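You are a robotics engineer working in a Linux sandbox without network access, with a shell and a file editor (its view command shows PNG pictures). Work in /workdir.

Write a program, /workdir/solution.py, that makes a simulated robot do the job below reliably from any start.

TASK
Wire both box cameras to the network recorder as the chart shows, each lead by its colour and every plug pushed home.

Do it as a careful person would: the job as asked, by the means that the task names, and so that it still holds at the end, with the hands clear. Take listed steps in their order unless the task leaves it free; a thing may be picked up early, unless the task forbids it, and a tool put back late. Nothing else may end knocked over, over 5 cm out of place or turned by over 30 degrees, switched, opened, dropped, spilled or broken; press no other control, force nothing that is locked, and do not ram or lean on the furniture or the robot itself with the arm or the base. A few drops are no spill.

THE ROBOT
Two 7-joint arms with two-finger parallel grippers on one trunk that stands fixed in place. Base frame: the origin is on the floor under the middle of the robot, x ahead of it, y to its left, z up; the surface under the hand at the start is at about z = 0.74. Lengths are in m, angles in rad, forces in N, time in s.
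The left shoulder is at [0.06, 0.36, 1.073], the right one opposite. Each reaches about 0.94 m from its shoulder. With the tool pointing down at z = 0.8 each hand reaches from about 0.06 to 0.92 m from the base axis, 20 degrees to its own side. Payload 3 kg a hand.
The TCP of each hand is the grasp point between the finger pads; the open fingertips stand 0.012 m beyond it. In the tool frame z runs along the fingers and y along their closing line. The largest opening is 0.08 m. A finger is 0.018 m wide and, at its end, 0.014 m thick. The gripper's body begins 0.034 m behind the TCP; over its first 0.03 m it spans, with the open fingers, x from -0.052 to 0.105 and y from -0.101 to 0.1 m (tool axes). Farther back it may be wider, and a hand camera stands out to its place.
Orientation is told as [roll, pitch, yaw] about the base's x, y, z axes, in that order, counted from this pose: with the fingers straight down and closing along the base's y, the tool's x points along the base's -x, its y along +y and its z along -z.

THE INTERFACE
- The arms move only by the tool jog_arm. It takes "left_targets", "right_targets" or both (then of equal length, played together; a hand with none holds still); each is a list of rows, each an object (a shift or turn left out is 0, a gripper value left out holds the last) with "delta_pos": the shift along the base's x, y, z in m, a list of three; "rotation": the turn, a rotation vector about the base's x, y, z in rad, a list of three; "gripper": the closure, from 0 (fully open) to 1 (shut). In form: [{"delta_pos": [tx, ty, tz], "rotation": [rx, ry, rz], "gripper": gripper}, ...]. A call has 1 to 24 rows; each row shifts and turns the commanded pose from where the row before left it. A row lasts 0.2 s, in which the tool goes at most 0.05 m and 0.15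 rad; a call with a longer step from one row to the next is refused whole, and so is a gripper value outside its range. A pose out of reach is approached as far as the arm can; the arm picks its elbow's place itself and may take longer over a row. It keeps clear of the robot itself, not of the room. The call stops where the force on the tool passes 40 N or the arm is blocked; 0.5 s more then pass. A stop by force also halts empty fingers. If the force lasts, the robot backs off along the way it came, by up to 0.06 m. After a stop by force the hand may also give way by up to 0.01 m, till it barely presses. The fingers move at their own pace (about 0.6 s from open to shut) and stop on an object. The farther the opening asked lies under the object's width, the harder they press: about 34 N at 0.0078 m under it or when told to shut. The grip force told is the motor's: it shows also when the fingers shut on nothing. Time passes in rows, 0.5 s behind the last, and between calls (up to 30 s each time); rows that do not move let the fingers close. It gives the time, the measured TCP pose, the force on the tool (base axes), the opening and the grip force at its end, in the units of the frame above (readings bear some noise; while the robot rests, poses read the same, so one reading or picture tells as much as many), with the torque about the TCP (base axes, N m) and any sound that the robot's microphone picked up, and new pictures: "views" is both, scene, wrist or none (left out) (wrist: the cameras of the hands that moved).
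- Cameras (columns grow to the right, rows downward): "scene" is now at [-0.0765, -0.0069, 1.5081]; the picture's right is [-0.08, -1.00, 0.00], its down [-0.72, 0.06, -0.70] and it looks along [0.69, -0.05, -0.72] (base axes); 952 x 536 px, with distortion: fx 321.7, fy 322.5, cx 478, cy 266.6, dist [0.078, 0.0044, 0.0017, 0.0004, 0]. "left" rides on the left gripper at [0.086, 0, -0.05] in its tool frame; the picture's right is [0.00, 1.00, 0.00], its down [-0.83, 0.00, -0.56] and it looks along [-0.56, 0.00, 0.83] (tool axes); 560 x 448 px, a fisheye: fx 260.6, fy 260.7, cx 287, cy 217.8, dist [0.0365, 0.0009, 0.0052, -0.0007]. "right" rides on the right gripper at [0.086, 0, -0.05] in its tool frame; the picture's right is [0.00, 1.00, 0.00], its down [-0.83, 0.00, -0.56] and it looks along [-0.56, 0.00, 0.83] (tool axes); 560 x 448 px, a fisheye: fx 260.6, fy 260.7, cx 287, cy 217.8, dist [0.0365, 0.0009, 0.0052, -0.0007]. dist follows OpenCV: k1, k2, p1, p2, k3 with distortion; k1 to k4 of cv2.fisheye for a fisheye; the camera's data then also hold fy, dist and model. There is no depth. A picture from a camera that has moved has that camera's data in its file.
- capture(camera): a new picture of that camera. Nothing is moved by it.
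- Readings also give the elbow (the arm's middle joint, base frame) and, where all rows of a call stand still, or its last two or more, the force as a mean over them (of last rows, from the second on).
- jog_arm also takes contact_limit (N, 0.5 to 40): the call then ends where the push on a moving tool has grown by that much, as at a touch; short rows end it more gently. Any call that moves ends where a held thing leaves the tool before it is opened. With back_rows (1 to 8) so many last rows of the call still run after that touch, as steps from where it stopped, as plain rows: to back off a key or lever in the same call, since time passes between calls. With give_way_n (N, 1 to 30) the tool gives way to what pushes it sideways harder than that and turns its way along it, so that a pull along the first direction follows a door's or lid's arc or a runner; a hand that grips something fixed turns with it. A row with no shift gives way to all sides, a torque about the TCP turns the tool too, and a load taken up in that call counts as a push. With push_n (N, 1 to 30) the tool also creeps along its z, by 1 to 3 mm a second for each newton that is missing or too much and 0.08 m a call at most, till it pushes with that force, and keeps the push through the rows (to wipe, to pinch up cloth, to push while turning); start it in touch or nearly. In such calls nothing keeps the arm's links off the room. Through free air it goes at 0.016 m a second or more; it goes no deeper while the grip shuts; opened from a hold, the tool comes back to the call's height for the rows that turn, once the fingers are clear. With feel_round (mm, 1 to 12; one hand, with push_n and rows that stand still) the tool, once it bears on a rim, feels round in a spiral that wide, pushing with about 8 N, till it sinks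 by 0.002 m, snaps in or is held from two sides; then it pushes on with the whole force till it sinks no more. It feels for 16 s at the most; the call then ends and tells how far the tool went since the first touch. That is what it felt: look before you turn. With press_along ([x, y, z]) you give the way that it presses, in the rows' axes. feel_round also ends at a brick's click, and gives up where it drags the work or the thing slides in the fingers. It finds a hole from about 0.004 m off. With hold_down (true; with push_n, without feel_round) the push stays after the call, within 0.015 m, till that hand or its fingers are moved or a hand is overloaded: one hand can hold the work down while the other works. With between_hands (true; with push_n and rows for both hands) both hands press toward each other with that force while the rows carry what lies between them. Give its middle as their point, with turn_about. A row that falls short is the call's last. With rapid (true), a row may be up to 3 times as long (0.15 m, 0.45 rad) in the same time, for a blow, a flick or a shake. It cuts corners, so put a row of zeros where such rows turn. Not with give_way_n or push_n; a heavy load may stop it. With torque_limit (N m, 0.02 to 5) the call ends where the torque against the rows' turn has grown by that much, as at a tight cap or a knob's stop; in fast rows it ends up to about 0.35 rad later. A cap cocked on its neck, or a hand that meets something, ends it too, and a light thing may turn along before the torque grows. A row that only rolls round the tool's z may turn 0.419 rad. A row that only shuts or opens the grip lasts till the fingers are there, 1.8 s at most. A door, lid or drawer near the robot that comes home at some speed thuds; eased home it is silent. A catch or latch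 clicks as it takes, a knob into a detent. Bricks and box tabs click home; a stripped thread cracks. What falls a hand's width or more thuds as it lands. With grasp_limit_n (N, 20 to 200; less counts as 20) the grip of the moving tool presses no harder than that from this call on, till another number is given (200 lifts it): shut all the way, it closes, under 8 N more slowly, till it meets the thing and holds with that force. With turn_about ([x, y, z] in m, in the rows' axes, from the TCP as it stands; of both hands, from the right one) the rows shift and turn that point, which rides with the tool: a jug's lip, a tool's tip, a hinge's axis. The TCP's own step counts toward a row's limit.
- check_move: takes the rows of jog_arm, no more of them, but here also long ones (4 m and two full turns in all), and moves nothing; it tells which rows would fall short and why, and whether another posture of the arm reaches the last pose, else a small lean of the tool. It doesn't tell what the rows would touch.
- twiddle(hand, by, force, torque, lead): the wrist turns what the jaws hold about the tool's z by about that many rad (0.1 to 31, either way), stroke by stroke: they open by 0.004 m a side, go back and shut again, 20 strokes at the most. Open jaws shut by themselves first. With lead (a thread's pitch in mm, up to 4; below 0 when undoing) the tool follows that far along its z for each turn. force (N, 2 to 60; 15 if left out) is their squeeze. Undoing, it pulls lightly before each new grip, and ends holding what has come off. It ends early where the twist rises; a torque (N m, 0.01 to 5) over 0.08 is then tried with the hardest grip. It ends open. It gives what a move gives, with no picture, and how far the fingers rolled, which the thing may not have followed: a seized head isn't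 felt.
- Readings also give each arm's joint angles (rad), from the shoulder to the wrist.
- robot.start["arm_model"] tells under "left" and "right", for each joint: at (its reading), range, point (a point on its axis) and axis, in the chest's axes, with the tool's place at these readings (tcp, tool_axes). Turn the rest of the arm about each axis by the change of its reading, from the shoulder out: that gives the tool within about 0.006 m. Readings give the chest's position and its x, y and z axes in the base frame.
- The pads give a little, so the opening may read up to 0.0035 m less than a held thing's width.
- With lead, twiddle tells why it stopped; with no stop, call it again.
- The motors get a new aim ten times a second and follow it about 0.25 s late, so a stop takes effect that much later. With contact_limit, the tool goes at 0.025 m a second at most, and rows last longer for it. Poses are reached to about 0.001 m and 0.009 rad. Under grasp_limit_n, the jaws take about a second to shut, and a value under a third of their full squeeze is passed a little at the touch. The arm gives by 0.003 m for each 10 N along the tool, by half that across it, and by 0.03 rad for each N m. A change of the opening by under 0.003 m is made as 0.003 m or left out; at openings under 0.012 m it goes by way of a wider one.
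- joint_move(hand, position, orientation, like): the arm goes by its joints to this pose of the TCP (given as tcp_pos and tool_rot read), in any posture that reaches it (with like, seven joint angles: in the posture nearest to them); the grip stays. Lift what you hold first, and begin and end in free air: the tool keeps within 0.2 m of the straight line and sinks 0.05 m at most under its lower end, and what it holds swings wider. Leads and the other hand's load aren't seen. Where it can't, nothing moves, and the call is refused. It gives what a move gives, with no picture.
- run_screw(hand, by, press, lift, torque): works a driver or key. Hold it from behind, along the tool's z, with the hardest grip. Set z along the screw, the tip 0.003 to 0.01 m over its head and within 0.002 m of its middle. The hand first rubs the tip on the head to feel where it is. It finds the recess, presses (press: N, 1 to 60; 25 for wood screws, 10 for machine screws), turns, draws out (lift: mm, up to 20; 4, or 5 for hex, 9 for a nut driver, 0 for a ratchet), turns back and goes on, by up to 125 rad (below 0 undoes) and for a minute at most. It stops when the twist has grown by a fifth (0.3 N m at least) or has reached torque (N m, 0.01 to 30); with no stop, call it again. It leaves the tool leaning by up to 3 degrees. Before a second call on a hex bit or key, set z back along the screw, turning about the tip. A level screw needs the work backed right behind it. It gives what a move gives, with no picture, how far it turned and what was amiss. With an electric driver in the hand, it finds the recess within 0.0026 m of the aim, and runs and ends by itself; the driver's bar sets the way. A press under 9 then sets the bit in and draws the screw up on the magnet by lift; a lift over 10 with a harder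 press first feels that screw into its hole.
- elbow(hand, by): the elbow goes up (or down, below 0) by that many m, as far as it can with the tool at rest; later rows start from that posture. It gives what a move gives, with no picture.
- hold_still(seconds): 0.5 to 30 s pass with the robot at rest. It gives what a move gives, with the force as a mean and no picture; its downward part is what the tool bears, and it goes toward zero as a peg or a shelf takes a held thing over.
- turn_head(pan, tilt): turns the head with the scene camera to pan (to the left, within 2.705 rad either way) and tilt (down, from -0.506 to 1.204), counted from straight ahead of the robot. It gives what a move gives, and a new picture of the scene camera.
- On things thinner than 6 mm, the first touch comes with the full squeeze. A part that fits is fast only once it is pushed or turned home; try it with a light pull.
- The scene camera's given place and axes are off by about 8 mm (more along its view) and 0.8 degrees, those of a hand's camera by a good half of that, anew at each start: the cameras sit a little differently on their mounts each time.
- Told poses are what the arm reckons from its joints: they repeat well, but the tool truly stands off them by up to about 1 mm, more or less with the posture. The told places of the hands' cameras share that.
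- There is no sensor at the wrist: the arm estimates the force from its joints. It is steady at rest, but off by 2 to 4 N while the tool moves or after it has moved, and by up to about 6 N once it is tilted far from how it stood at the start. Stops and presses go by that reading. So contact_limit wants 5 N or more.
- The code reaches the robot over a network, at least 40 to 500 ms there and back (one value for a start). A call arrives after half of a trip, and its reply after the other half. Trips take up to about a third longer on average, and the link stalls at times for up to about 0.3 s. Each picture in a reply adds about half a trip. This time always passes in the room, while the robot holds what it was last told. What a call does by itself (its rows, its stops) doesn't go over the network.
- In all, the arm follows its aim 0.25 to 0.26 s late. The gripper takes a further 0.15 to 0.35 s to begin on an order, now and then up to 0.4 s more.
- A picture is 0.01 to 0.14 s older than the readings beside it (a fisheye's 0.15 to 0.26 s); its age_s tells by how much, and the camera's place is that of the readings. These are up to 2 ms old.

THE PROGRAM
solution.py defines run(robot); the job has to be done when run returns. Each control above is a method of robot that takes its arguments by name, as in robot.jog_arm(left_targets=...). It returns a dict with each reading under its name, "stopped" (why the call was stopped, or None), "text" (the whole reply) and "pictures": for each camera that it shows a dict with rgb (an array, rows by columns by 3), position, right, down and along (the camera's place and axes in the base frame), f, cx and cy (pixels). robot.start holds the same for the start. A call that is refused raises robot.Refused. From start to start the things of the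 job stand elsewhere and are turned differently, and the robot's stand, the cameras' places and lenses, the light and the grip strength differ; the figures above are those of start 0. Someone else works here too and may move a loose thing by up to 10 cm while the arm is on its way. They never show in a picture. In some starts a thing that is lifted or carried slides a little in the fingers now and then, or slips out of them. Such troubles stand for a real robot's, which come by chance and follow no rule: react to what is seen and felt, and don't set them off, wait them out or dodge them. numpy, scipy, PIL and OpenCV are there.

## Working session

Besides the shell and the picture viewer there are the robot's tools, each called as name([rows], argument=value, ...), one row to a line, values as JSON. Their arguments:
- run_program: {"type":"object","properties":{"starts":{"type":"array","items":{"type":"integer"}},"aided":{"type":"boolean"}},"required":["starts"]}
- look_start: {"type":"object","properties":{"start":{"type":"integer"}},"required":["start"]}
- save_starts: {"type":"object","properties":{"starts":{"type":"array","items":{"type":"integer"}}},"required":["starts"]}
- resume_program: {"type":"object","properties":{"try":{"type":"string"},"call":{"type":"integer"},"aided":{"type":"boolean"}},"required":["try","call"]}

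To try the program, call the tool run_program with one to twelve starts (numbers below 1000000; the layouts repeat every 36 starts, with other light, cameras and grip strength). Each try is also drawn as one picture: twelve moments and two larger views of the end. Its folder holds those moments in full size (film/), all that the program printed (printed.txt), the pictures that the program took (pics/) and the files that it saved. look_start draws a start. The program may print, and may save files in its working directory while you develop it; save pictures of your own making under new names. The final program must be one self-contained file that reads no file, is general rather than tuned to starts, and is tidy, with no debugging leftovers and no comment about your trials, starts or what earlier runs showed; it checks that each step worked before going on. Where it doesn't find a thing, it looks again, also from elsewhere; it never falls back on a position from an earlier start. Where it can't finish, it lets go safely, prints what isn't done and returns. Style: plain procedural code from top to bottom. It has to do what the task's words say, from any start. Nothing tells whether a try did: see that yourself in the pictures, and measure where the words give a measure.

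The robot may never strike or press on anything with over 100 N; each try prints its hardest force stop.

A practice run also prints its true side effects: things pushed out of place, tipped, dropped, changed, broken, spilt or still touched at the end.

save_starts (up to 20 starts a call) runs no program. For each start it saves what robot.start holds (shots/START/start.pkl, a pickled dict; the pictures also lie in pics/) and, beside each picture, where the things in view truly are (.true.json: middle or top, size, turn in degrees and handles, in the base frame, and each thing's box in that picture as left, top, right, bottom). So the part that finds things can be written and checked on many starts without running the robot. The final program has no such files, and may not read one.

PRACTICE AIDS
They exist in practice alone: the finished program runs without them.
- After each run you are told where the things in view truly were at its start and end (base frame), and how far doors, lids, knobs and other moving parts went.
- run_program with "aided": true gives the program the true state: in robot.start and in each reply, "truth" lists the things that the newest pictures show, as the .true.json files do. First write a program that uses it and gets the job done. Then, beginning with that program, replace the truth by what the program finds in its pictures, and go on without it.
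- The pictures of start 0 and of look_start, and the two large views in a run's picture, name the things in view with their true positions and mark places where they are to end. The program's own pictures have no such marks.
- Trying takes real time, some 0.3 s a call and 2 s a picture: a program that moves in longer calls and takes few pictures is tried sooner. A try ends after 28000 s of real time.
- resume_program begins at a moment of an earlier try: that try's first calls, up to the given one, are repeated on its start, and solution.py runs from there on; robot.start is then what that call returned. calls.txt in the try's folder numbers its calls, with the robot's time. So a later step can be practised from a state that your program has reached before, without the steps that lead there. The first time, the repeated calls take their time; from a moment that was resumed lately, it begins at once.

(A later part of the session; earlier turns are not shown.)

```bash
cd /workdir; sed -n 1,560p solution.py
```

```text
"""Wires both box cameras to the network recorder.

The hand cameras measure the devices and read the chart. Then, plug by plug, the robot surveys the bench, clears what
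lies in the way, grips the plug, lines it up with its socket and pushes it home. At the end it inspects every plug.
"""
import cv2
import numpy as np
from scipy.optimize import least_squares
from scipy.spatial.transform import Rotation

BENCH = 0.74
SOCKET_Z = BENCH + 0.040
UP = np.array([0.0, 0.0, 1.0])

# How far the middle of a plug's body lies before the device's face when it is home.
BODY = 0.013
# Plugs: half sizes of the body (along, across, up), its edge radius and the length of the nose.
PLUG = {"net": {"half": np.array([0.013, 0.00735, 0.0064]), "radius": 0.0015, "nose": 0.013},
        "power": {"half": np.array([0.013, 0.0064, 0.0064]), "radius": 0.0025, "nose": 0.010}}
KIND = {"blue": "net", "yellow": "net", "red": "power", "green": "power"}

# Devices, as seen from the front: half width, depth, top and the lettering's height over the sockets,
# shades of face and lettering, and the sockets with their places to the right of the middle.
DEVICES = {
    "recorder": {"half": 0.155, "depth": 0.11, "top": 0.029, "label": 0.019, "shade": 0.22, "print": 0.55,
                 "sockets": {"12V A": -0.125, "CH 1": -0.075, "CH 2": -0.025,
                             "CH 3": 0.025, "CH 4": 0.075, "12V B": 0.125}},
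    "white camera": {"half": 0.039, "depth": 0.16, "top": 0.035, "label": 0.023, "shade": 0.85, "print": 0.55,
                     "sockets": {"NET": -0.021, "12V": 0.021}},
    "grey camera": {"half": 0.039, "depth": 0.16, "top": 0.035, "label": 0.023, "shade": 0.35, "print": 0.5,
                    "sockets": {"12V": -0.021, "NET": 0.021}}}

# The chart leans back and draws the devices as boxes in a row: middle, half width, shade and scale of the sockets' places.
CHART_LEAN = 0.5
CHART = {"white camera": (-0.167, 0.037, 0.9, 0.83),
         "recorder": (0.0, 0.0915, 0.25, 0.55),
         "grey camera": (0.167, 0.037, 0.45, 0.83)}
# In which proportions the chart's inks darken the paper's red, green and blue.
INK = {"blue": [0.76, 0.60, 0.26], "yellow": [0.06, 0.22, 0.97], "red": [0.18, 0.66, 0.73], "green": [0.67, 0.36, 0.65]}

SIDE = {"left": 1, "right": -1}
SHOULDER = np.array([0.06, 0.36, 1.073])
REACH = 0.79  # from the shoulder to the wrist
GIVE = 0.0003  # of the arm, for each newton on the tool
DOWN = np.diag([-1.0, 1.0, -1.0])
TRAVEL_Z = SOCKET_Z + 0.055  # of an empty hand
CARRY_Z = SOCKET_Z + 0.02  # of a carried plug
OPENING = 0.027  # of the fingers around a plug

# The hand as boxes in the tool frame: fingers, body, the block on its front, camera.
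HAND = np.vstack([np.stack(np.meshgrid(*np.linspace(low, high, 12).T), -1).reshape(-1, 3) for low, high in (
    ([-0.011, -0.034, -0.034], [0.011, 0.034, 0.012]), ([-0.020, -0.101, -0.100], [0.020, 0.101, -0.034]),
    ([-0.052, -0.017, -0.081], [-0.020, 0.017, -0.046]), ([0.072, -0.016, -0.083], [0.112, 0.016, -0.049]))])


# Geometry and pictures

def turn(vector):
    return Rotation.from_rotvec(vector).as_matrix()


def heading(yaw, pitch=0.0):
    """Axes (along, left, up) of a thing that points towards yaw, nose down by pitch."""
    return turn([0.0, 0.0, yaw]) @ turn([0.0, pitch, 0.0])


def make_view(picture):
    """A picture with its camera's told pose and lens."""
    return {"rgb": np.asarray(picture["rgb"], np.float32), "eye": np.array(picture["position"], float),
            "axes": np.array([picture["right"], picture["down"], picture["along"]], float),
            "focal": np.array([picture["f"], picture.get("fy", picture["f"])]),
            "centre": np.array([picture["cx"], picture["cy"]]),
            "dist": np.array(picture.get("dist", [0.0] * 5), float), "fisheye": picture.get("model") == "fisheye"}


def mounted_view(picture, tcp, tool, mount):
    """A hand camera's picture, posed by the tool's reading and the camera's measured place on the tool."""
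    return {**make_view(picture), "eye": tcp + tool @ mount[0], "axes": mount[1] @ tool.T, "tcp": tcp, "tool": tool}


def project(view, points):
    """Pixels of points in the base frame; those that the camera can't see fall outside the picture."""
    x, y, z = np.moveaxis((points - view["eye"]) @ view["axes"].T, -1, 0)
    k = view["dist"]
    if view["fisheye"]:
        off_axis = np.hypot(x, y) + 1e-12
        angle = np.arctan2(off_axis, z)
        a2 = angle * angle
        scale = angle * (1 + a2 * (k[0] + a2 * (k[1] + a2 * (k[2] + a2 * k[3])))) / off_axis
        u, v, seen = x * scale, y * scale, angle < 1.08
    else:
        seen = z > 0.05
        x, y = x / np.maximum(z, 0.05), y / np.maximum(z, 0.05)
        r2 = x * x + y * y
        scale = 1 + r2 * (k[0] + r2 * (k[1] + r2 * k[4]))
        u = x * scale + 2 * k[2] * x * y + k[3] * (r2 + 2 * x * x)
        v = y * scale + 2 * k[3] * x * y + k[2] * (r2 + 2 * y * y)
    return np.where(seen[..., None], np.stack([u, v], -1) * view["focal"] + view["centre"], -99.0).astype(np.float32)


def sample(view, points):
    """The picture's colours at a two-dimensional array of points; black where there are none."""
    return cv2.remap(view["rgb"], project(view, points), None, cv2.INTER_LINEAR)


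def plane(middle, right, down, half_width, half_height, step):
    """A grid of points on a plane."""
    across = np.arange(-round(half_width / step), round(half_width / step) + 1) * step
    along = np.arange(-round(half_height / step), round(half_height / step) + 1) * step
    return middle + across[None, :, None] * right + along[:, None, None] * down


def colourness(rgb, colour):
    """Above 0 where the pixels have the lead's colour, and about 1 where they have it in full."""
    logs = np.log(rgb + 8.0)
    red, blue = logs[..., 0] - logs[..., 1], logs[..., 2] - logs[..., 1]
    if colour == "blue":
        return np.minimum(blue - red - 0.22, 2 * blue - 0.1) / 0.45
    if colour == "red":
        return (red + 0.5 * blue - 0.35) / 0.5
    if colour == "green":
        return np.minimum(-red - 0.15, -blue - 0.15) / 0.35
    return np.minimum(-blue - 0.48 - 0.9 * np.maximum(red, 0.1), 3 * red + 0.3) / 0.45


def fit_edges(view, outline, find_edge, centre, axes, leeway, reaches):
    """Moves a rigid thing till its outline lies on the picture's edges.

    leeway tells how far it may be off, in shifts along and turns about its own axes.
    Gives its pose and the share of the outline that was found."""
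    moved = np.zeros(6)
    for reach in reaches:
        points, normals = outline(centre + axes @ moved[:3], axes @ turn(moved[3:]))
        pixel = np.linalg.norm(points.mean(0) - view["eye"]) / view["focal"][0]
        steps = np.arange(-2 * (reach + 4), 2 * (reach + 4) + 1) * 0.5
        offsets, found = find_edge(sample(view, points[:, None] + pixel * steps[None, :, None] * normals[:, None]), steps)
        slopes = np.hstack([normals @ axes, np.cross(points - centre - axes @ moved[:3], normals) @ axes]) / pixel
        change, misses = np.zeros(6), offsets
        for tolerance in (reach, reach / 2, reach / 4 + 0.3, 0.5):
            weights = found / (1 + (misses / tolerance) ** 2)
            matrix = slopes.T @ (weights[:, None] * slopes) + np.diag(1 / np.square(leeway))
            change = np.linalg.solve(matrix, slopes.T @ (weights * offsets) - moved / np.square(leeway))
            misses = offsets - slopes @ change
        moved += change
    return centre + axes @ moved[:3], axes @ turn(moved[3:]), np.mean(found & (np.abs(misses) < 1.0))


def blend_edge(profiles, steps, strength):
    """Per profile, the place near its strongest step at which the colours of both sides are mixed evenly."""
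    index = np.argmax(strength[:, 6:-6], axis=1) + 6
    rows = np.arange(len(profiles))
    around = profiles[rows[:, None], index[:, None] + np.arange(-5, 6)]
    inner, outer = around[:, :2].mean(1), around[:, -2:].mean(1)
    contrast = np.sum((inner - outer) ** 2, -1) + 1e-6
    share = np.clip(np.einsum("nkc,nc->nk", around - outer[:, None], inner - outer) / contrast[:, None], 0, 1)
    return steps[index] + 0.5 * (share.sum(1) - 5.5), inner, outer


def step_strength(values):
    """How much the values fall from just inside each place to just outside it."""
    smooth = cv2.blur(values.astype(np.float32), (5, 1))
    return np.roll(smooth, 3, axis=1) - np.roll(smooth, -3, axis=1)


def dark_edge(profiles, steps):
    offsets, inner, outer = blend_edge(profiles, steps, step_strength(-np.log(profiles.mean(-1) + 20)))
    return offsets, outer.mean(-1) > 1.4 * inner.mean(-1) + 5


def colour_edge(profiles, steps, colour):
    offsets, inner, outer = blend_edge(profiles, steps, step_strength(np.clip(colourness(profiles, colour), -0.3, 0.6)))
    return offsets, (colourness(inner, colour) > 0) & (colourness(outer, colour) < 0.1)


def pad_outline(width, eye):
    """Points on the edges of both black finger pads, with outward normals, in the tool frame."""
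    points, normals = [], []
    for side in (-1, 1):
        for t in np.linspace(0, 1, 8):
            y = side * (width / 2 + 0.0025 + 0.0045 * t)
            points += [[0.0087, y, 0.010], [-0.0087, y, -0.00515],
                       [0.0087, side * (width / 2 + 0.00935), -0.003 + 0.011 * t],
                       [-0.006 + 0.012 * t, side * (width / 2 + 0.0082), -0.00515]]
            edges = [[0, -1, 0], [0, 1, 0], [0, 0, side], [side, 0, 0]]
            normals += list(np.cross(np.array(points[-4:]) - eye, edges))
    return np.array(points), np.array(normals) / np.linalg.norm(normals, axis=1, keepdims=True)


def measure_mount(picture, tcp, tool, width):
    """A hand camera's true place and axes in the tool frame, from its view of the pads, and how well they fit."""
    view = make_view(picture)
    told = (view["eye"] - tcp) @ tool
    points, normals = pad_outline(width, told)
    points = points - told
    sideways, forward = np.arange(-0.018, 0.0181, 0.0012), np.arange(-0.03, 0.0301, 0.002)
    shifts = np.stack(np.meshgrid(sideways, sideways, forward), -1).reshape(-1, 3) @ view["axes"]

    def brightness(out):
        return np.log(sample(view, view["eye"] + shifts[:, None] + (points + out * normals)[::3] @ tool.T).mean(-1) + 20)

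    shift = shifts[np.argmax(np.clip(brightness(0.001) - brightness(-0.001), -0.7, 0.7).mean(1))]
    at, axes, share = fit_edges(view, lambda at, axes: (at + points @ axes.T, normals @ axes.T), dark_edge,
                                view["eye"] + shift, tool, [0.03] * 3 + [0.01] * 3, (4, 3, 2, 2))
    return (told + (view["eye"] - at) @ axes, view["axes"] @ axes), share


def body_outline(kind, eye, centre, axes):
    """Points on the silhouette of a plug's body, with outward normals."""
    radius = PLUG[kind]["radius"]
    half = PLUG[kind]["half"] - radius
    eye = (eye - centre) @ axes
    points, normals = [], []
    for along, first, second in ((0, 1, 2), (1, 2, 0), (2, 0, 1)):
        for sign1, sign2 in ((-1, -1), (-1, 1), (1, -1), (1, 1)):
            if (sign1 * eye[first] > half[first]) == (sign2 * eye[second] > half[second]):
                continue
            edge = np.zeros((12, 3))
            edge[:, along] = np.linspace(-1, 1, 12) * half[along]
            edge[:, first], edge[:, second] = sign1 * half[first], sign2 * half[second]
            normal = np.cross(edge - eye, np.eye(3)[along])
            normal *= (np.sign(np.sum(normal * edge, 1)) / np.linalg.norm(normal, axis=1))[:, None]
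            points.append(edge + radius * normal)
            normals.append(normal)
    return centre + np.vstack(points) @ axes.T, np.vstack(normals) @ axes.T


def fit_plug(view, colour, centre, axes, leeway, reaches=(8, 4, 2, 2)):
    """A plug's middle and axes near a guess, and the share of its outline that shows."""
    return fit_edges(view, lambda at, turned: body_outline(KIND[colour], view["eye"], at, turned),
                     lambda profiles, steps: colour_edge(profiles, steps, colour), centre, axes, leeway, reaches)


def socket_kind(label):
    return "power" if "12V" in label else "net"


def hole_shape(kind, right, up):
    if kind == "net":
        return (np.abs(right) < 0.0065) & (np.abs(up) < 0.0045)
    return np.hypot(right, up) < 0.0033


def face_template(name, step):
    """The shades of a device's front from 0.03 m over its sockets down; the dark recorder's with the bench around it."""
    device = DEVICES[name]
    margin, below = (0.012, 0.045) if name == "recorder" else (-0.003, 0.016)
    grid = plane(np.array([0.0, (0.03 - below) / 2]), np.array([1.0, 0.0]), np.array([0.0, -1.0]),
                 device["half"] + margin, (0.03 + below) / 2, step / 3)
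    right, up = grid[..., 0], grid[..., 1]
    shades = np.where((np.abs(right) < device["half"]) & (up > BENCH - SOCKET_Z), device["shade"], 0.65)
    for label, place in device["sockets"].items():
        if name == "recorder":
            shades[(np.abs(right - place) < 0.0115) & (np.abs(up) < 0.0106)] = 0.4
        shades[(np.abs(right - place) < 0.014) & (np.abs(up - device["label"]) < 0.005)] = device["print"]
        shades[hole_shape(socket_kind(label), right - place, up)] = 0.15
    shades = cv2.resize(shades.astype(np.float32), None, fx=1 / 3, fy=1 / 3, interpolation=cv2.INTER_AREA)
    return cv2.GaussianBlur(shades, (0, 0), 0.7)


def search_face(view, name, around, yaws, depths, half_width, step):
    """The best match of a device's front on upright planes near a place: its middle, yaw and score."""
    template = face_template(name, step)
    best = {"score": -1.0}
    for yaw in yaws:
        ahead, left, _ = heading(yaw).T
        grid = plane(around + (0.03 - step * len(template) / 2) * UP, -left, -UP,
                     half_width + DEVICES[name]["half"] + 0.015, step * (len(template) / 2 + 1), step)
        for depth in depths:
            shades = cv2.GaussianBlur(sample(view, grid + depth * ahead).mean(-1), (0, 0), 0.8)
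            scores = cv2.matchTemplate(shades, template, cv2.TM_CCOEFF_NORMED)
            _, score, _, (column, _) = cv2.minMaxLoc(scores)
            if score > best["score"]:
                middle = around + depth * ahead - (column - (scores.shape[1] - 1) / 2) * step * left
                best = {"middle": middle, "yaw": yaw, "score": score}
    return best


def find_hole(view, kind, near, yaw, reach, margin):
    """The middle of a socket's dark hole on the face's plane, within reach of a place, or None."""
    step = 0.0002
    right = -heading(yaw)[:, 1]
    half = np.array([0.0065, 0.0045] if kind == "net" else [0.0033, 0.0033]) + margin
    grid = plane(np.zeros(2), np.array([1.0, 0.0]), np.array([0.0, 1.0]), half[0], half[1], step)
    template = cv2.GaussianBlur(1 - hole_shape(kind, grid[..., 0], grid[..., 1]).astype(np.float32), (0, 0), 2)
    patch = sample(view, plane(near, right, -UP, half[0] + reach, half[1] + reach, step)).min(-1)
    scores = cv2.matchTemplate(patch, template, cv2.TM_CCOEFF_NORMED)
    _, score, _, peak = cv2.minMaxLoc(scores)
    middle = (np.array(scores.shape[::-1]) - 1) / 2
    if score < 0.75 or np.any(np.abs(peak - middle) > middle - 1):
        return None
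    column, row = peak
    fine = [(a - c) / (2 * (a - 2 * b + c) - 1e-9)
            for a, b, c in (scores[row, column - 1:column + 2], scores[row - 1:row + 2, column])]
    shift = (peak - middle + fine) * step
    return near + shift[0] * right - shift[1] * UP


def socket_place(device, name, label):
    return device["middle"] - DEVICES[name]["sockets"][label] * heading(device["yaw"])[:, 1]


def measure_device(view, name, guess, half_width):
    """A device's middle and yaw from a near view of its sockets, or None."""
    device = search_face(view, name, guess["middle"], guess["yaw"] + np.arange(-2, 3) * 0.035,
                         np.arange(-0.045, 0.046, 0.003), half_width, 0.002)
    if device["score"] < 0.5:
        return None
    for reach in (0.005, 0.002):
        holes = {label: find_hole(view, socket_kind(label), socket_place(device, name, label), device["yaw"], reach, 0.003)
                 for label in DEVICES[name]["sockets"]}
        rays = {label: (hole - view["eye"]) / np.linalg.norm(hole - view["eye"])
                for label, hole in holes.items() if hole is not None}
        if len(rays) < min(4, len(holes)):
            return None

        def misses(pose):
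            places = [socket_place({"middle": pose[:3], "yaw": pose[3]}, name, label) - view["eye"] for label in rays]
            return np.r_[np.cross(places, list(rays.values())).ravel() / 0.0002,
                         (pose[2] - SOCKET_Z) / 0.001, (pose[3] - guess["yaw"]) / 0.02]

        fit = least_squares(misses, np.r_[device["middle"], device["yaw"]], loss="soft_l1", x_scale=0.001)
        device.update(middle=fit.x[:3], yaw=fit.x[3])
    return device if np.median(np.abs(fit.fun)) < 2 else None


def find_chart(view, around, yaw):
    """The middle of the chart's row of boxes near a place, and the sheet's axes, or None."""
    step = 0.002
    grid = plane(np.zeros(2), np.array([1.0, 0.0]), np.array([0.0, 1.0]), 0.208, 0.044, step)
    template = np.full(grid.shape[:2], 0.8, np.float32)
    for middle, half_width, shade, _ in CHART.values():
        template[(np.abs(grid[..., 0] - middle) < half_width) & (np.abs(grid[..., 1]) < 0.036)] = shade
    matches = []
    for turned in yaw + np.arange(-3, 4) * 0.05:
        axes = heading(turned, CHART_LEAN)
        for depth in np.arange(-0.08, 0.081, 0.008):
            grid = plane(around + depth * axes[:, 0], -axes[:, 1], -axes[:, 2], 0.33, 0.11, step)
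            scores = cv2.matchTemplate(sample(view, grid).mean(-1), template, cv2.TM_CCOEFF_NORMED)
            _, score, _, (column, row) = cv2.minMaxLoc(scores)
            matches.append((score, grid[row + template.shape[0] // 2, column + template.shape[1] // 2], axes))
    score, middle, axes = max(matches, key=lambda match: match[0])
    return (middle, axes) if score > 0.55 else None


def read_chart(view, middle, axes):
    """Per colour, the two sockets at which its line ends on the chart, or None where that isn't plain."""
    under, right, down = middle - 0.045 * axes[:, 2], -axes[:, 1], -axes[:, 2]
    paper = np.median(sample(view, plane(under, right, down, 0.2, 0.003, 0.001)), (0, 1)) + 1
    wiring = {colour: [] for colour in KIND}
    for name, (box, _, _, scale) in CHART.items():
        for label, place in DEVICES[name]["sockets"].items():
            strip = sample(view, plane(under + (box + scale * place) * right, right, down, 0.009, 0.003, 0.001))
            ink = max(1 - strip.mean(0) / paper, key=np.linalg.norm)
            if np.linalg.norm(ink) > 0.25:
                wiring[max(INK, key=lambda colour: ink @ INK[colour])].append((name, label))
    plain = all(sorted(name == "recorder" for name, _ in sockets) == [False, True]
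                and all(socket_kind(label) == KIND[colour] for _, label in sockets) for colour, sockets in wiring.items())
    return wiring if plain else None


def disc(size):
    return cv2.getStructuringElement(cv2.MORPH_ELLIPSE, (size, size))


def cable_shown(view, colour, place, axes):
    """How much of a short stretch at a place has a cable of this colour running along it."""
    strip = sample(view, plane(place, axes[:, 1], axes[:, 0], 0.008, 0.008, 0.001))
    return np.clip(colourness(strip, colour).max(1) * 2 + 0.7, 0, 1).mean()


def find_plugs(view, colour, around, half_depth, half_width):
    """The plugs of a colour that lie on the bench in a field: their middles and yaws."""
    height = BENCH + PLUG[KIND[colour]]["half"][2]
    grid = plane(np.r_[around[:2], height], np.array([0.0, 1.0, 0.0]), np.array([1.0, 0.0, 0.0]),
                 half_width, half_depth, 0.001)
    rgb = cv2.GaussianBlur(sample(view, grid), (0, 0), 0.8)
    mask = (colourness(rgb, colour) > 0).astype(np.uint8)
    crossing = np.any([colourness(rgb, other) > 0 for other in KIND if other != colour], 0).astype(np.uint8)
    bridged = cv2.morphologyEx(mask, cv2.MORPH_CLOSE, disc(13)) & cv2.dilate(crossing, disc(5))
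    mask = cv2.morphologyEx(mask, cv2.MORPH_CLOSE, disc(3)) | bridged
    _, _, stats, middles = cv2.connectedComponentsWithStats(cv2.morphologyEx(mask, cv2.MORPH_OPEN, disc(9)))
    yaws = np.linspace(-np.pi, np.pi, 90, endpoint=False)
    ahead = np.stack([np.cos(yaws), np.sin(yaws), 0 * yaws], -1)[:, None]
    along = np.arange(-0.036, 0.0361, 0.001)
    plugs = []
    for area, (column, row) in zip(stats[1:, cv2.CC_STAT_AREA], middles[1:]):
        if not 150 < area < 1500:
            continue
        centre = grid[0, 0] + [row * 0.001, column * 0.001, 0.0]
        filled = np.clip(colourness(sample(view, centre + along[None, :, None] * ahead), colour) * 2 + 0.3, 0, 1)
        scores = filled[:, along < -0.012].mean(1) - filled[:, along > 0.022].mean(1)
        scores = np.convolve(np.r_[scores[-1], scores, scores[0]], np.ones(3) / 3, "valid")
        centre, axes, share = fit_plug(view, colour, centre, heading(yaws[np.argmax(scores)]),
                                       [0.01, 0.01, 1e-5, 1e-4, 1e-4, 0.2], (4, 3, 2))
        behind, before = (cable_shown(view, colour, centre + sign * 0.03 * axes[:, 0], axes) for sign in (-1, 1))
        if share > 0.45 and abs(behind - before) > 0.15:
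            nose = axes[:, 0] if behind >= before else -axes[:, 0]
            plugs.append({"colour": colour, "centre": centre, "yaw": np.arctan2(nose[1], nose[0]), "share": share})
    return plugs


def others(colour):
    return [other for other in KIND if other != colour]


def colour_area(view, colours, middle, axes, half_length, half_width):
    """How many square millimetres of a level patch show one of these colours."""
    rgb = sample(view, plane(middle, axes[:, 1], axes[:, 0], half_width, half_length, 0.001))
    return sum(np.sum(colourness(rgb, colour) > 0) for colour in colours)


def trace_cable(view, plug):
    """Stations along the first 0.2 m of a plug's cable: place, yaw towards the plug and the colours that lie over it."""
    colour, yaw = plug["colour"], plug["yaw"]
    place = np.r_[plug["centre"][:2], BENCH + 0.004] - 0.014 * heading(yaw)[:, 0]
    stations, last_shown = [], 0
    while len(stations) < min(40, last_shown + 8):
        yaws = yaw + np.linspace(-0.4, 0.4, 17)
        backs = -np.stack([np.cos(yaws), np.sin(yaws), 0 * yaws], -1)
        rgb = sample(view, place + np.arange(0.003, 0.016, 0.001)[None, :, None] * backs[:, None])
        crossed = np.max([colourness(rgb, other) for other in others(colour)], 0)
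        shown = np.clip(np.maximum(colourness(rgb, colour), np.minimum(crossed, -0.1)), -0.5, 1)
        scores = shown.mean(1) - 0.6 * (yaws - yaw) ** 2
        if scores.max() < -0.3:
            break
        yaw = yaws[np.argmax(scores)]
        axes = heading(yaw)
        rgb = sample(view, plane(place - 0.0025 * axes[:, 0], axes[:, 1], axes[:, 0], 0.002, 0.002, 0.0005))
        own = colourness(rgb, colour).max(1)
        over = [other for other in others(colour) if np.any((own < 0) & (colourness(rgb, other)[:, 4] > 0.1))]
        place = place - 0.005 * axes[:, 0]
        stations.append({"place": place, "yaw": yaw, "over": over})
        if own.min() > 0:
            last_shown = len(stations)
    return stations[:last_shown]


# Moving the hands

def tool_axes(yaw, tilt):
    """The tool's axes with the fingers down, leaning towards yaw by tilt."""
    return heading(yaw, -tilt) @ DOWN


def wrapped(angle):
    return (angle + np.pi) % (2 * np.pi) - np.pi


def told_pose(rig, hand):
    """A tool's place and axes by the newest readings."""
    now = rig["now"]
    return np.array(now[hand + "_tcp_pos"], float), Rotation.from_euler("xyz", now[hand + "_tool_rot"]).as_matrix() @ DOWN


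def hand_view(rig, hand):
    return mounted_view(rig["now"]["pictures"][hand], *told_pose(rig, hand), rig["mounts"][hand])


def stretch(hand, place, axes):
    """How far the wrist is from the shoulder."""
    return np.linalg.norm(place - 0.21 * axes[:, 2] - SHOULDER * [1, SIDE[hand], 1])


def clear_of_devices(rig, place, axes):
    """Whether a hand in this pose keeps off the devices and the plugs that sit in them."""
    points = place + HAND @ axes.T
    for name, device in rig["devices"].items():
        ahead, left, up = ((points - device["middle"]) @ heading(device["yaw"])).T
        size = DEVICES[name]
        hit = (ahead > -0.004) & (ahead < size["depth"]) & (np.abs(left) < size["half"] + 0.004) \
            & (up < size["top"] + 0.003)
        for label, right in size["sockets"].items():
            if (name, label) in rig["filled"]:
                hit |= (ahead > -0.032) & (ahead < 0.0) & (np.abs(left + right) < 0.011) & (up < 0.007)
        if hit.any():
            return False
    return True


def move(rig, goals, step=0.04, opening=None, look=False, **options):
    """Takes each hand straight to its place and axes. Tells whether all got there."""
    ways = {hand: (place - rig["aim"][hand][0], Rotation.from_matrix(axes @ rig["aim"][hand][1].T).as_rotvec())
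            for hand, (place, axes) in goals.items()}
    count = max(int(max(np.linalg.norm(shift) / step, np.linalg.norm(spin) / 0.12)) + 1 for shift, spin in ways.values())
    rest = 3 if look else 0
    closure = {} if opening is None else {"gripper": 1 - opening / 0.08}
    rows = {hand: [{"delta_pos": (shift / count).tolist(), "rotation": (spin / count).tolist(), **closure}] * count
            + [{"delta_pos": [0.0, 0.0, 0.0]}] * rest for hand, (shift, spin) in ways.items()}
    for first in range(0, count + rest, 24):
        views = "wrist" if look and first + 24 >= count + rest else "none"
        targets = {hand + "_targets": rows[hand][first:first + 24] for hand in goals}
        reply = rig["robot"].jog_arm(**targets, views=views, **options)
        rig["now"].update(reply)
        rig["snapped"] = rig["snapped"] or "snap" in str(reply.get("heard"))
        if reply["stopped"]:
            break
    for hand, goal in goals.items():
        rig["aim"][hand] = told_pose(rig, hand) if reply["stopped"] else goal
    if reply["stopped"] or "contact_limit" in options:
        return not reply["stopped"]
    short = [hand for hand in goals if np.linalg.norm(told_pose(rig, hand)[0] - goals[hand][0])
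             > 0.005 + GIVE * np.linalg.norm(reply[hand + "_contact_force"])]
    for hand in short:
        rig["aim"][hand] = told_pose(rig, hand)
    return not short


def shift_hand(rig, hand, by, **options):
    place, axes = rig["aim"][hand]
    return move(rig, {hand: (place + by, axes)}, **options)


def set_fingers(rig, hand, opening):
    """Opens or shuts the fingers and gives the width at which they stand."""
    shift_hand(rig, hand, np.zeros(3), opening=opening)
    return rig["now"][hand + "_width"]


def rise(rig):
    """Lifts low hands over the devices."""
    for hand in SIDE:
        missing = TRAVEL_Z - rig["aim"][hand][0][2]
        if missing > 0.002:
            shift_hand(rig, hand, missing * UP, step=0.02)


def lower(rig, hand, place, axes):
    """Takes a hand straight down to a place, gently at the end. Tells whether it got there."""
    if move(rig, {hand: (place + 0.022 * UP, axes)}, step=0.025) \
            and move(rig, {hand: (place + 0.003 * UP, axes)}, step=0.005, contact_limit=10):
        move(rig, {hand: (place, axes)}, step=0.0011, contact_limit=8)
    return told_pose(rig, hand)[0][2] < place[2] + 0.0035


def bench_place(rig, before, left, height):
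    """A place before the recorder's face, to the left of its middle and over the bench."""
    recorder = rig["devices"]["recorder"]
    return np.r_[recorder["middle"][:2], BENCH] + heading(recorder["yaw"]) @ [-before, left, height]


def travel(rig, hand, place, axes, span=(), **options):
    """Takes an empty hand to a place over the devices' height, with the other hand out of its way to all of span."""
    rise(rig)
    other = "left" if hand == "right" else "right"
    aside = max(SIDE[other] * point[1] + 0.36 for point in (place, *span))
    parked, now = np.array([0.55, SIDE[other] * max(aside, 0.2), BENCH + 0.24]), rig["aim"][other][0]
    if SIDE[other] * now[1] < aside - 0.01:
        move(rig, {other: (parked, tool_axes(0.0, 0.0))})
    return move(rig, {hand: (place, axes)}, **options)


# Looking round

def measure_mounts(rig):
    """Finds how both hand cameras sit, from pictures of the open fingers against the bench."""
    for ahead, aside in ((0.45, 0.22), (0.40, 0.16), (0.48, 0.28)):
        goals = {hand: (np.array([ahead, aside * side, BENCH + 0.14]), tool_axes(0.0, -0.4)) for hand, side in SIDE.items()}
        if not move(rig, goals, opening=0.08, look=True):
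            continue
        for hand in SIDE:
```

```bash
cd /workdir; sed -n 560,860p solution.py
```

```text
        for hand in SIDE:
            mount, share = measure_mount(rig["now"]["pictures"][hand], *told_pose(rig, hand), rig["now"][hand + "_width"])
            if share > 0.8:
                rig["mounts"].setdefault(hand, mount)
        if len(rig["mounts"]) == 2:
            return True
    return False


def look_at_face(rig, device):
    """A near view of a device's sockets by the nearer hand, or None."""
    hand = "left" if device["middle"][1] > 0 else "right"
    place = device["middle"] + heading(device["yaw"]) @ [-0.058, 0.0, 0.07]
    arrived = travel(rig, hand, place, tool_axes(device["yaw"], 0.2), opening=0.08, look=True)
    return hand_view(rig, hand) if arrived else None


def find_recorder(rig):
    """Looks for the recorder from afar with both hands, then measures it from near by."""
    for ahead, aside in ((0.56, 0.15), (0.48, 0.15), (0.56, 0.32)):
        rise(rig)
        goals = {hand: (np.array([ahead, aside * side, BENCH + 0.27]), tool_axes(0.0, 0.2)) for hand, side in SIDE.items()}
        if not move(rig, goals, look=True):
            continue
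        guess = max((search_face(hand_view(rig, hand), "recorder", np.array([ahead + 0.2, aside * side, SOCKET_Z]),
                                 np.arange(-3, 4) * 0.08, np.arange(-0.15, 0.151, 0.006), 0.25, 0.003)
                     for hand, side in SIDE.items()), key=lambda face: face["score"])
        view = look_at_face(rig, guess) if guess["score"] > 0.55 else None
        recorder = view and measure_device(view, "recorder", guess, 0.04)
        if recorder:
            rig["devices"]["recorder"] = recorder
            return True
    return False


def find_cameras(rig):
    """Looks along the recorder's line on both sides for the box cameras."""
    for aside in (0.3, -0.3, 0.42, -0.42, 0.22, -0.22):
        guess = {"middle": bench_place(rig, 0.0, aside, SOCKET_Z - BENCH), "yaw": rig["devices"]["recorder"]["yaw"]}
        view = look_at_face(rig, guess)
        for name in DEVICES:
            camera = view and name not in rig["devices"] and measure_device(view, name, guess, 0.09)
            if camera:
                rig["devices"][name] = camera
        if len(rig["devices"]) == len(DEVICES):
            return True
    return False


def find_wiring(rig):
    """Reads the chart that stands behind the recorder."""
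    yaw = rig["devices"]["recorder"]["yaw"]
    for hand, before, left in (("left", 0.13, 0.0), ("right", 0.13, 0.0), ("left", 0.08, 0.04), ("right", 0.2, -0.04)):
        if travel(rig, hand, bench_place(rig, before, left, 0.22), tool_axes(yaw, 0.65), opening=0.08, look=True):
            view = hand_view(rig, hand)
            chart = find_chart(view, bench_place(rig, -0.2, 0.0, 0.15), yaw)
            rig["wiring"] = chart and read_chart(view, *chart)
            if rig["wiring"]:
                return True
    return False


def seat(rig, socket):
    """The middle and axes of a plug's body when it is home in a socket."""
    device = rig["devices"][socket[0]]
    axes = heading(device["yaw"])
    return socket_place(device, *socket) - BODY * axes[:, 0], axes


def take_stock(rig, views, sightings):
    """The sockets that hold their plug and the loose plugs, each once, from views and the plugs sighted in them."""
    filled, plugs = [], []
    for colour, sockets in rig["wiring"].items():
        for socket in sockets:
            centre, axes = seat(rig, socket)
            shown = max(colour_area(view, [colour], centre + 0.003 * UP, axes, 0.010, 0.005) for view in views) > 100
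            if shown and socket in rig["entered"]:
                filled.append(socket)
        seated = [seat(rig, socket)[0] for socket in sockets if socket in filled]
        found = [plug for plug in sightings if plug["colour"] == colour]
        found.sort(key=lambda plug: np.linalg.norm(plug["centre"] - plug["view"]["eye"]))
        loose = []
        for plug in found:
            ray = (plug["centre"] - plug["view"]["eye"]) / np.linalg.norm(plug["centre"] - plug["view"]["eye"])
            if all(np.linalg.norm(np.cross(centre - plug["centre"], ray)) > 0.018 for centre in seated) \
                    and all(np.linalg.norm(plug["centre"] - known["centre"]) > 0.013 for known in loose):
                loose.append(plug)
        plugs += sorted(loose, key=lambda plug: -plug["share"])[:len(sockets) - len(seated)]
    return filled, plugs


def survey(rig):
    """Looks over the bench, from more places while a plug is missing. Notes the filled sockets; gives the loose plugs."""
    yaw = rig["devices"]["recorder"]["yaw"]
    views, sightings, plugs = [], [], []
    for before, aside in ((0.09, 0.18), (0.21, 0.18), (0.12, 0.32), (0.05, 0.14)):
        rise(rig)
        goals = {hand: (bench_place(rig, before, side * aside, 0.22), tool_axes(yaw, -0.12)) for hand, side in SIDE.items()}
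        if not move(rig, goals, opening=0.08, look=True):
            continue
        for hand in SIDE:
            view = hand_view(rig, hand)
            views.append(view)
            sightings += [{**plug, "view": view} for colour in rig["wiring"]
                          for plug in find_plugs(view, colour, view["eye"] + [0.06, 0.0, 0.0], 0.21, 0.28)]
        rig["filled"], plugs = take_stock(rig, views, sightings)
        if len(rig["filled"]) + len(plugs) == 2 * len(rig["wiring"]):
            break
    return [{**plug, "cable": trace_cable(plug["view"], plug)} for plug in plugs]


# Handling plugs and cables

def grasp_height(tilt, clearance):
    """The tool's height at which the fingertips stand this far over the bench."""
    return BENCH + 0.012 * np.cos(tilt) + 0.009 * np.sin(tilt) + clearance


def fingers_free(place, axes, plugs):
    """Whether the open fingers come down beside all these plugs."""
    for plug in plugs:
        points = plug["centre"] + np.linspace(-0.02, 0.024, 9)[:, None] * heading(plug["yaw"])[:, 0]
        along, across, _ = ((points - place) @ axes).T
        if np.any((np.abs(along) < 0.018) & (np.abs(across) < OPENING / 2 + 0.022)):
            return False
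    return True


def in_field(rig, place, sockets):
    """Whether a plug at this place would lie under or close beside a lead that hangs from these sockets."""
    ahead, left, _ = np.array([(place - centre) @ axes for centre, axes in (seat(rig, socket) for socket in sockets)]).T
    return ahead.max() > -0.155 and left.min() < 0.033 and left.max() > -0.033


def plugged_ends(rig, colour):
    return [socket for socket in rig["wiring"][colour] if socket in rig["filled"]]


def among(place, places):
    return any(np.linalg.norm(place[:2] - other[:2]) < 0.012 for other in places)


def plan_grasp(rig, hands, plug, goal, neighbours):
    """A hand and its pose to take a plug to a goal, or None where the plug has to be drawn free first."""
    view, axes, foreign = plug["view"], heading(plug["yaw"]), others(plug["colour"])
    place = plug["centre"] - 0.004 * axes[:, 0]
    covered = colour_area(view, foreign, plug["centre"] + 0.007 * UP, axes, 0.013, 0.004) > 8
    hanging = [colour for colour in foreign
               if any(in_field(rig, place - [0.04, 0.0, 0.0], [socket]) for socket in plugged_ends(rig, colour))]
    if covered or colour_area(view, hanging, place + 0.022 * UP, axes, 0.009, OPENING / 2 + 0.012) > 20 \
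            or abs(wrapped(plug["yaw"])) > 1.9 or not fingers_free(place, axes, neighbours):
        return None
    cable_beside = colour_area(view, foreign, place - 0.004 * UP, axes, 0.012, OPENING / 2 + 0.015) > 8
    for clearance in (0.0044,) if cable_beside else (0.0014, 0.0044):
        for tilt in (0.2, 0.3):
            for skew in (0.0, 0.15, -0.15):
                pose = np.r_[place[:2], grasp_height(tilt, clearance)], tool_axes(plug["yaw"] + skew, tilt)
                strain = {hand: max(stretch(hand, *pose), stretch(hand, goal, tool_axes(0.0, tilt))) for hand in hands}
                hand = min(strain, key=strain.get)
                if strain[hand] < REACH and clear_of_devices(rig, *pose):
                    return hand, pose
    return None


def holds_plug(rig, hand, colour):
    """Whether the fingers stand as wide as the plug's body, less the pads' give."""
    return -0.0015 < rig["now"][hand + "_width"] - 2 * PLUG[KIND[colour]]["half"][1] < 0.0005


def pick(rig, hand, plug, goal, neighbours):
    """Grips a plug after a near look. Gives its middle and axes in the tool frame, or None."""
    for _ in range(3):
        above = np.r_[plug["centre"][:2], TRAVEL_Z], tool_axes(plug["yaw"], 0.2)
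        if not travel(rig, hand, *above, span=[goal], opening=OPENING, look=True):
            return None
        view = hand_view(rig, hand)
        found = [near for near in find_plugs(view, plug["colour"], plug["centre"], 0.05, 0.05) if near["share"] > 0.55]
        if not found:
            return None
        near = {**min(found, key=lambda near: np.linalg.norm(near["centre"] - plug["centre"])), "view": view}
        plan = plan_grasp(rig, [hand], near, goal, neighbours)
        if plan is None:
            return None
        steady = np.linalg.norm(near["centre"] - plug["centre"]) < 0.015 and abs(wrapped(near["yaw"] - plug["yaw"])) < 0.35
        plug = near
        if steady:
            break
    place, axes = plan[1]
    if move(rig, {hand: (np.r_[place[:2], TRAVEL_Z - 0.01], axes)}) and lower(rig, hand, place, axes):
        set_fingers(rig, hand, 0.0)
        if holds_plug(rig, hand, plug["colour"]):
            tcp, tool = told_pose(rig, hand)
            return (plug["centre"] - tcp) @ tool * [1, 0, 1], tool.T @ np.c_[np.cross(tool[:, 1], UP), tool[:, 1], UP]
        set_fingers(rig, hand, OPENING)
    return None


def carrying(hold, centre, axes):
    """The tool's pose that brings a held plug to this middle and these axes."""
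    tool = axes @ hold[1].T
    return centre - tool @ hold[0], tool


def held_plug(rig, hand, hold):
    """The middle and axes of a held plug in the base frame."""
    tcp, tool = told_pose(rig, hand)
    return tcp + tool @ hold[0], tool @ hold[1]


def check_hold(rig, hand, colour, hold):
    """The held plug's pose in the tool frame as the newest picture shows it, or None."""
    view = hand_view(rig, hand)
    centre, axes = held_plug(rig, hand, hold)
    leeway = [0.002, 0.0004, 0.004, 0.01, 0.12, 0.015]
    fits = [fit_plug(view, colour, centre + drop * UP, axes @ turn([0.0, pitch, 0.0]), leeway)
            for drop, pitch in ((0.0, 0.0), (-0.004, 0.0), (0.0, 0.25), (0.0, -0.25))]
    centre, axes, share = max(fits, key=lambda fit: fit[2] + 0.12 * (fit is fits[0]))
    seen = (centre - view["tcp"]) @ view["tool"], view["tool"].T @ axes
    return seen if share > 0.4 else None


def firm(hold):
    """Whether a plug sits in the fingers so that it can be pushed home."""
    ahead, _, up = hold[0] @ hold[1]
    tilt = np.arcsin(hold[1][2, 0])
    return -0.0005 < ahead < 0.012 and up > -0.0145 and -0.05 < tilt < 0.42


def push_home(rig, hand, hold, home, ahead):
    """Pushes a plug that is lined up with its socket straight in till it snaps. Tells whether it is home."""
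    rig["snapped"] = False
    missing = (home - held_plug(rig, hand, hold)[0]) @ ahead
    for limit in (26, 32):
        shift_hand(rig, hand, (missing + 0.012) * ahead, step=0.0013, contact_limit=limit)
        missing = (home - held_plug(rig, hand, hold)[0]) @ ahead
        if rig["snapped"] or not 0.0005 < missing < 0.009:
            break
    if not rig["snapped"] and missing > 0.002:
        return False
    # The hand gives way after a stop and may take the plug along, so it presses on again before it lets go.
    for _ in range(4):
        shift_hand(rig, hand, 0.0015 * ahead)
        if rig["now"][hand + "_contact_force"] @ ahead < -11:
            break
    return True


def carry(rig, hand, hold, goal, axes):
    """Lifts a gripped plug, keeping it off the devices, and takes it over the other leads to above a goal."""
    centre, lying = held_plug(rig, hand, hold)
    back = max(0.003, (centre - bench_place(rig, 0.041, 0.0, 0.0)) @ axes[:, 0])
    return (shift_hand(rig, hand, 0.012 * UP - back * lying[:, 0], step=0.012)
            and shift_hand(rig, hand, (CARRY_Z - 0.012 - centre[2]) * UP, step=0.02)
            and move(rig, {hand: carrying(hold, np.r_[goal[:2], CARRY_Z], axes)}, step=0.005, contact_limit=18))


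def insert(rig, hand, colour, socket, hold):
    """Carries a gripped plug to its socket and pushes it home. Tells whether it did, and gives the last known hold."""
    home, axes = seat(rig, socket)
    ahead, nose = axes[:, 0], PLUG[KIND[colour]]["nose"]
    before = home - (nose + 0.028) * ahead
    if not carry(rig, hand, hold, before, axes):
        return False, hold
    for left, up in ((0, 0), (0, 0), (0, 0.0018), (0, -0.0018), (0.0018, 0), (-0.0018, 0)):
        arrived = move(rig, {hand: carrying(hold, before - 0.013 * UP, axes)}, step=0.015, look=True)
        if not (arrived and holds_plug(rig, hand, colour)):
            return False, hold
        seen = check_hold(rig, hand, colour, hold)
        if seen is None or not firm(seen):
            return False, seen or hold
        hold = seen
        device = rig["devices"][socket[0]]
        hole = find_hole(hand_view(rig, hand), KIND[colour], socket_place(device, *socket), device["yaw"], 0.003, 0.0025)
        target = (home if hole is None else hole - BODY * ahead) + axes @ [0.0, left, up]
        mouth = target - (nose + 0.004) * ahead
        if not move(rig, {hand: carrying(hold, mouth, axes)}, step=0.012):
            return False, hold
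        miss = mouth - held_plug(rig, hand, hold)[0]
        if np.linalg.norm(np.cross(miss, ahead)) > 0.0003:
            shift_hand(rig, hand, miss)
        done = push_home(rig, hand, hold, home, ahead)
        rig["entered"][socket] = rig["snapped"]
        if done:
            return True, hold
        shift_hand(rig, hand, -0.018 * ahead, step=0.004)
    return False, hold


def put_down(rig, hand, hold, spot):
    """Lays a held plug level on the bench, nose towards the devices, and lets go."""
    axes = heading(rig["devices"]["recorder"]["yaw"])
    if rig["now"][hand + "_width"] > 0.002:
        place, tool = carrying(hold, np.r_[spot[:2], BENCH + 0.0075], axes)
        if not 0.0 < tool[:, 2] @ axes[:, 0] < 0.35:
            tool = axes @ tool_axes(0.0, 0.2)
        place[2] = max(place[2], grasp_height(0.35, 0.001))
        move(rig, {hand: (np.r_[place[:2], CARRY_Z], tool)}, step=0.02)
        lower(rig, hand, place, tool)
    set_fingers(rig, hand, OPENING)
```

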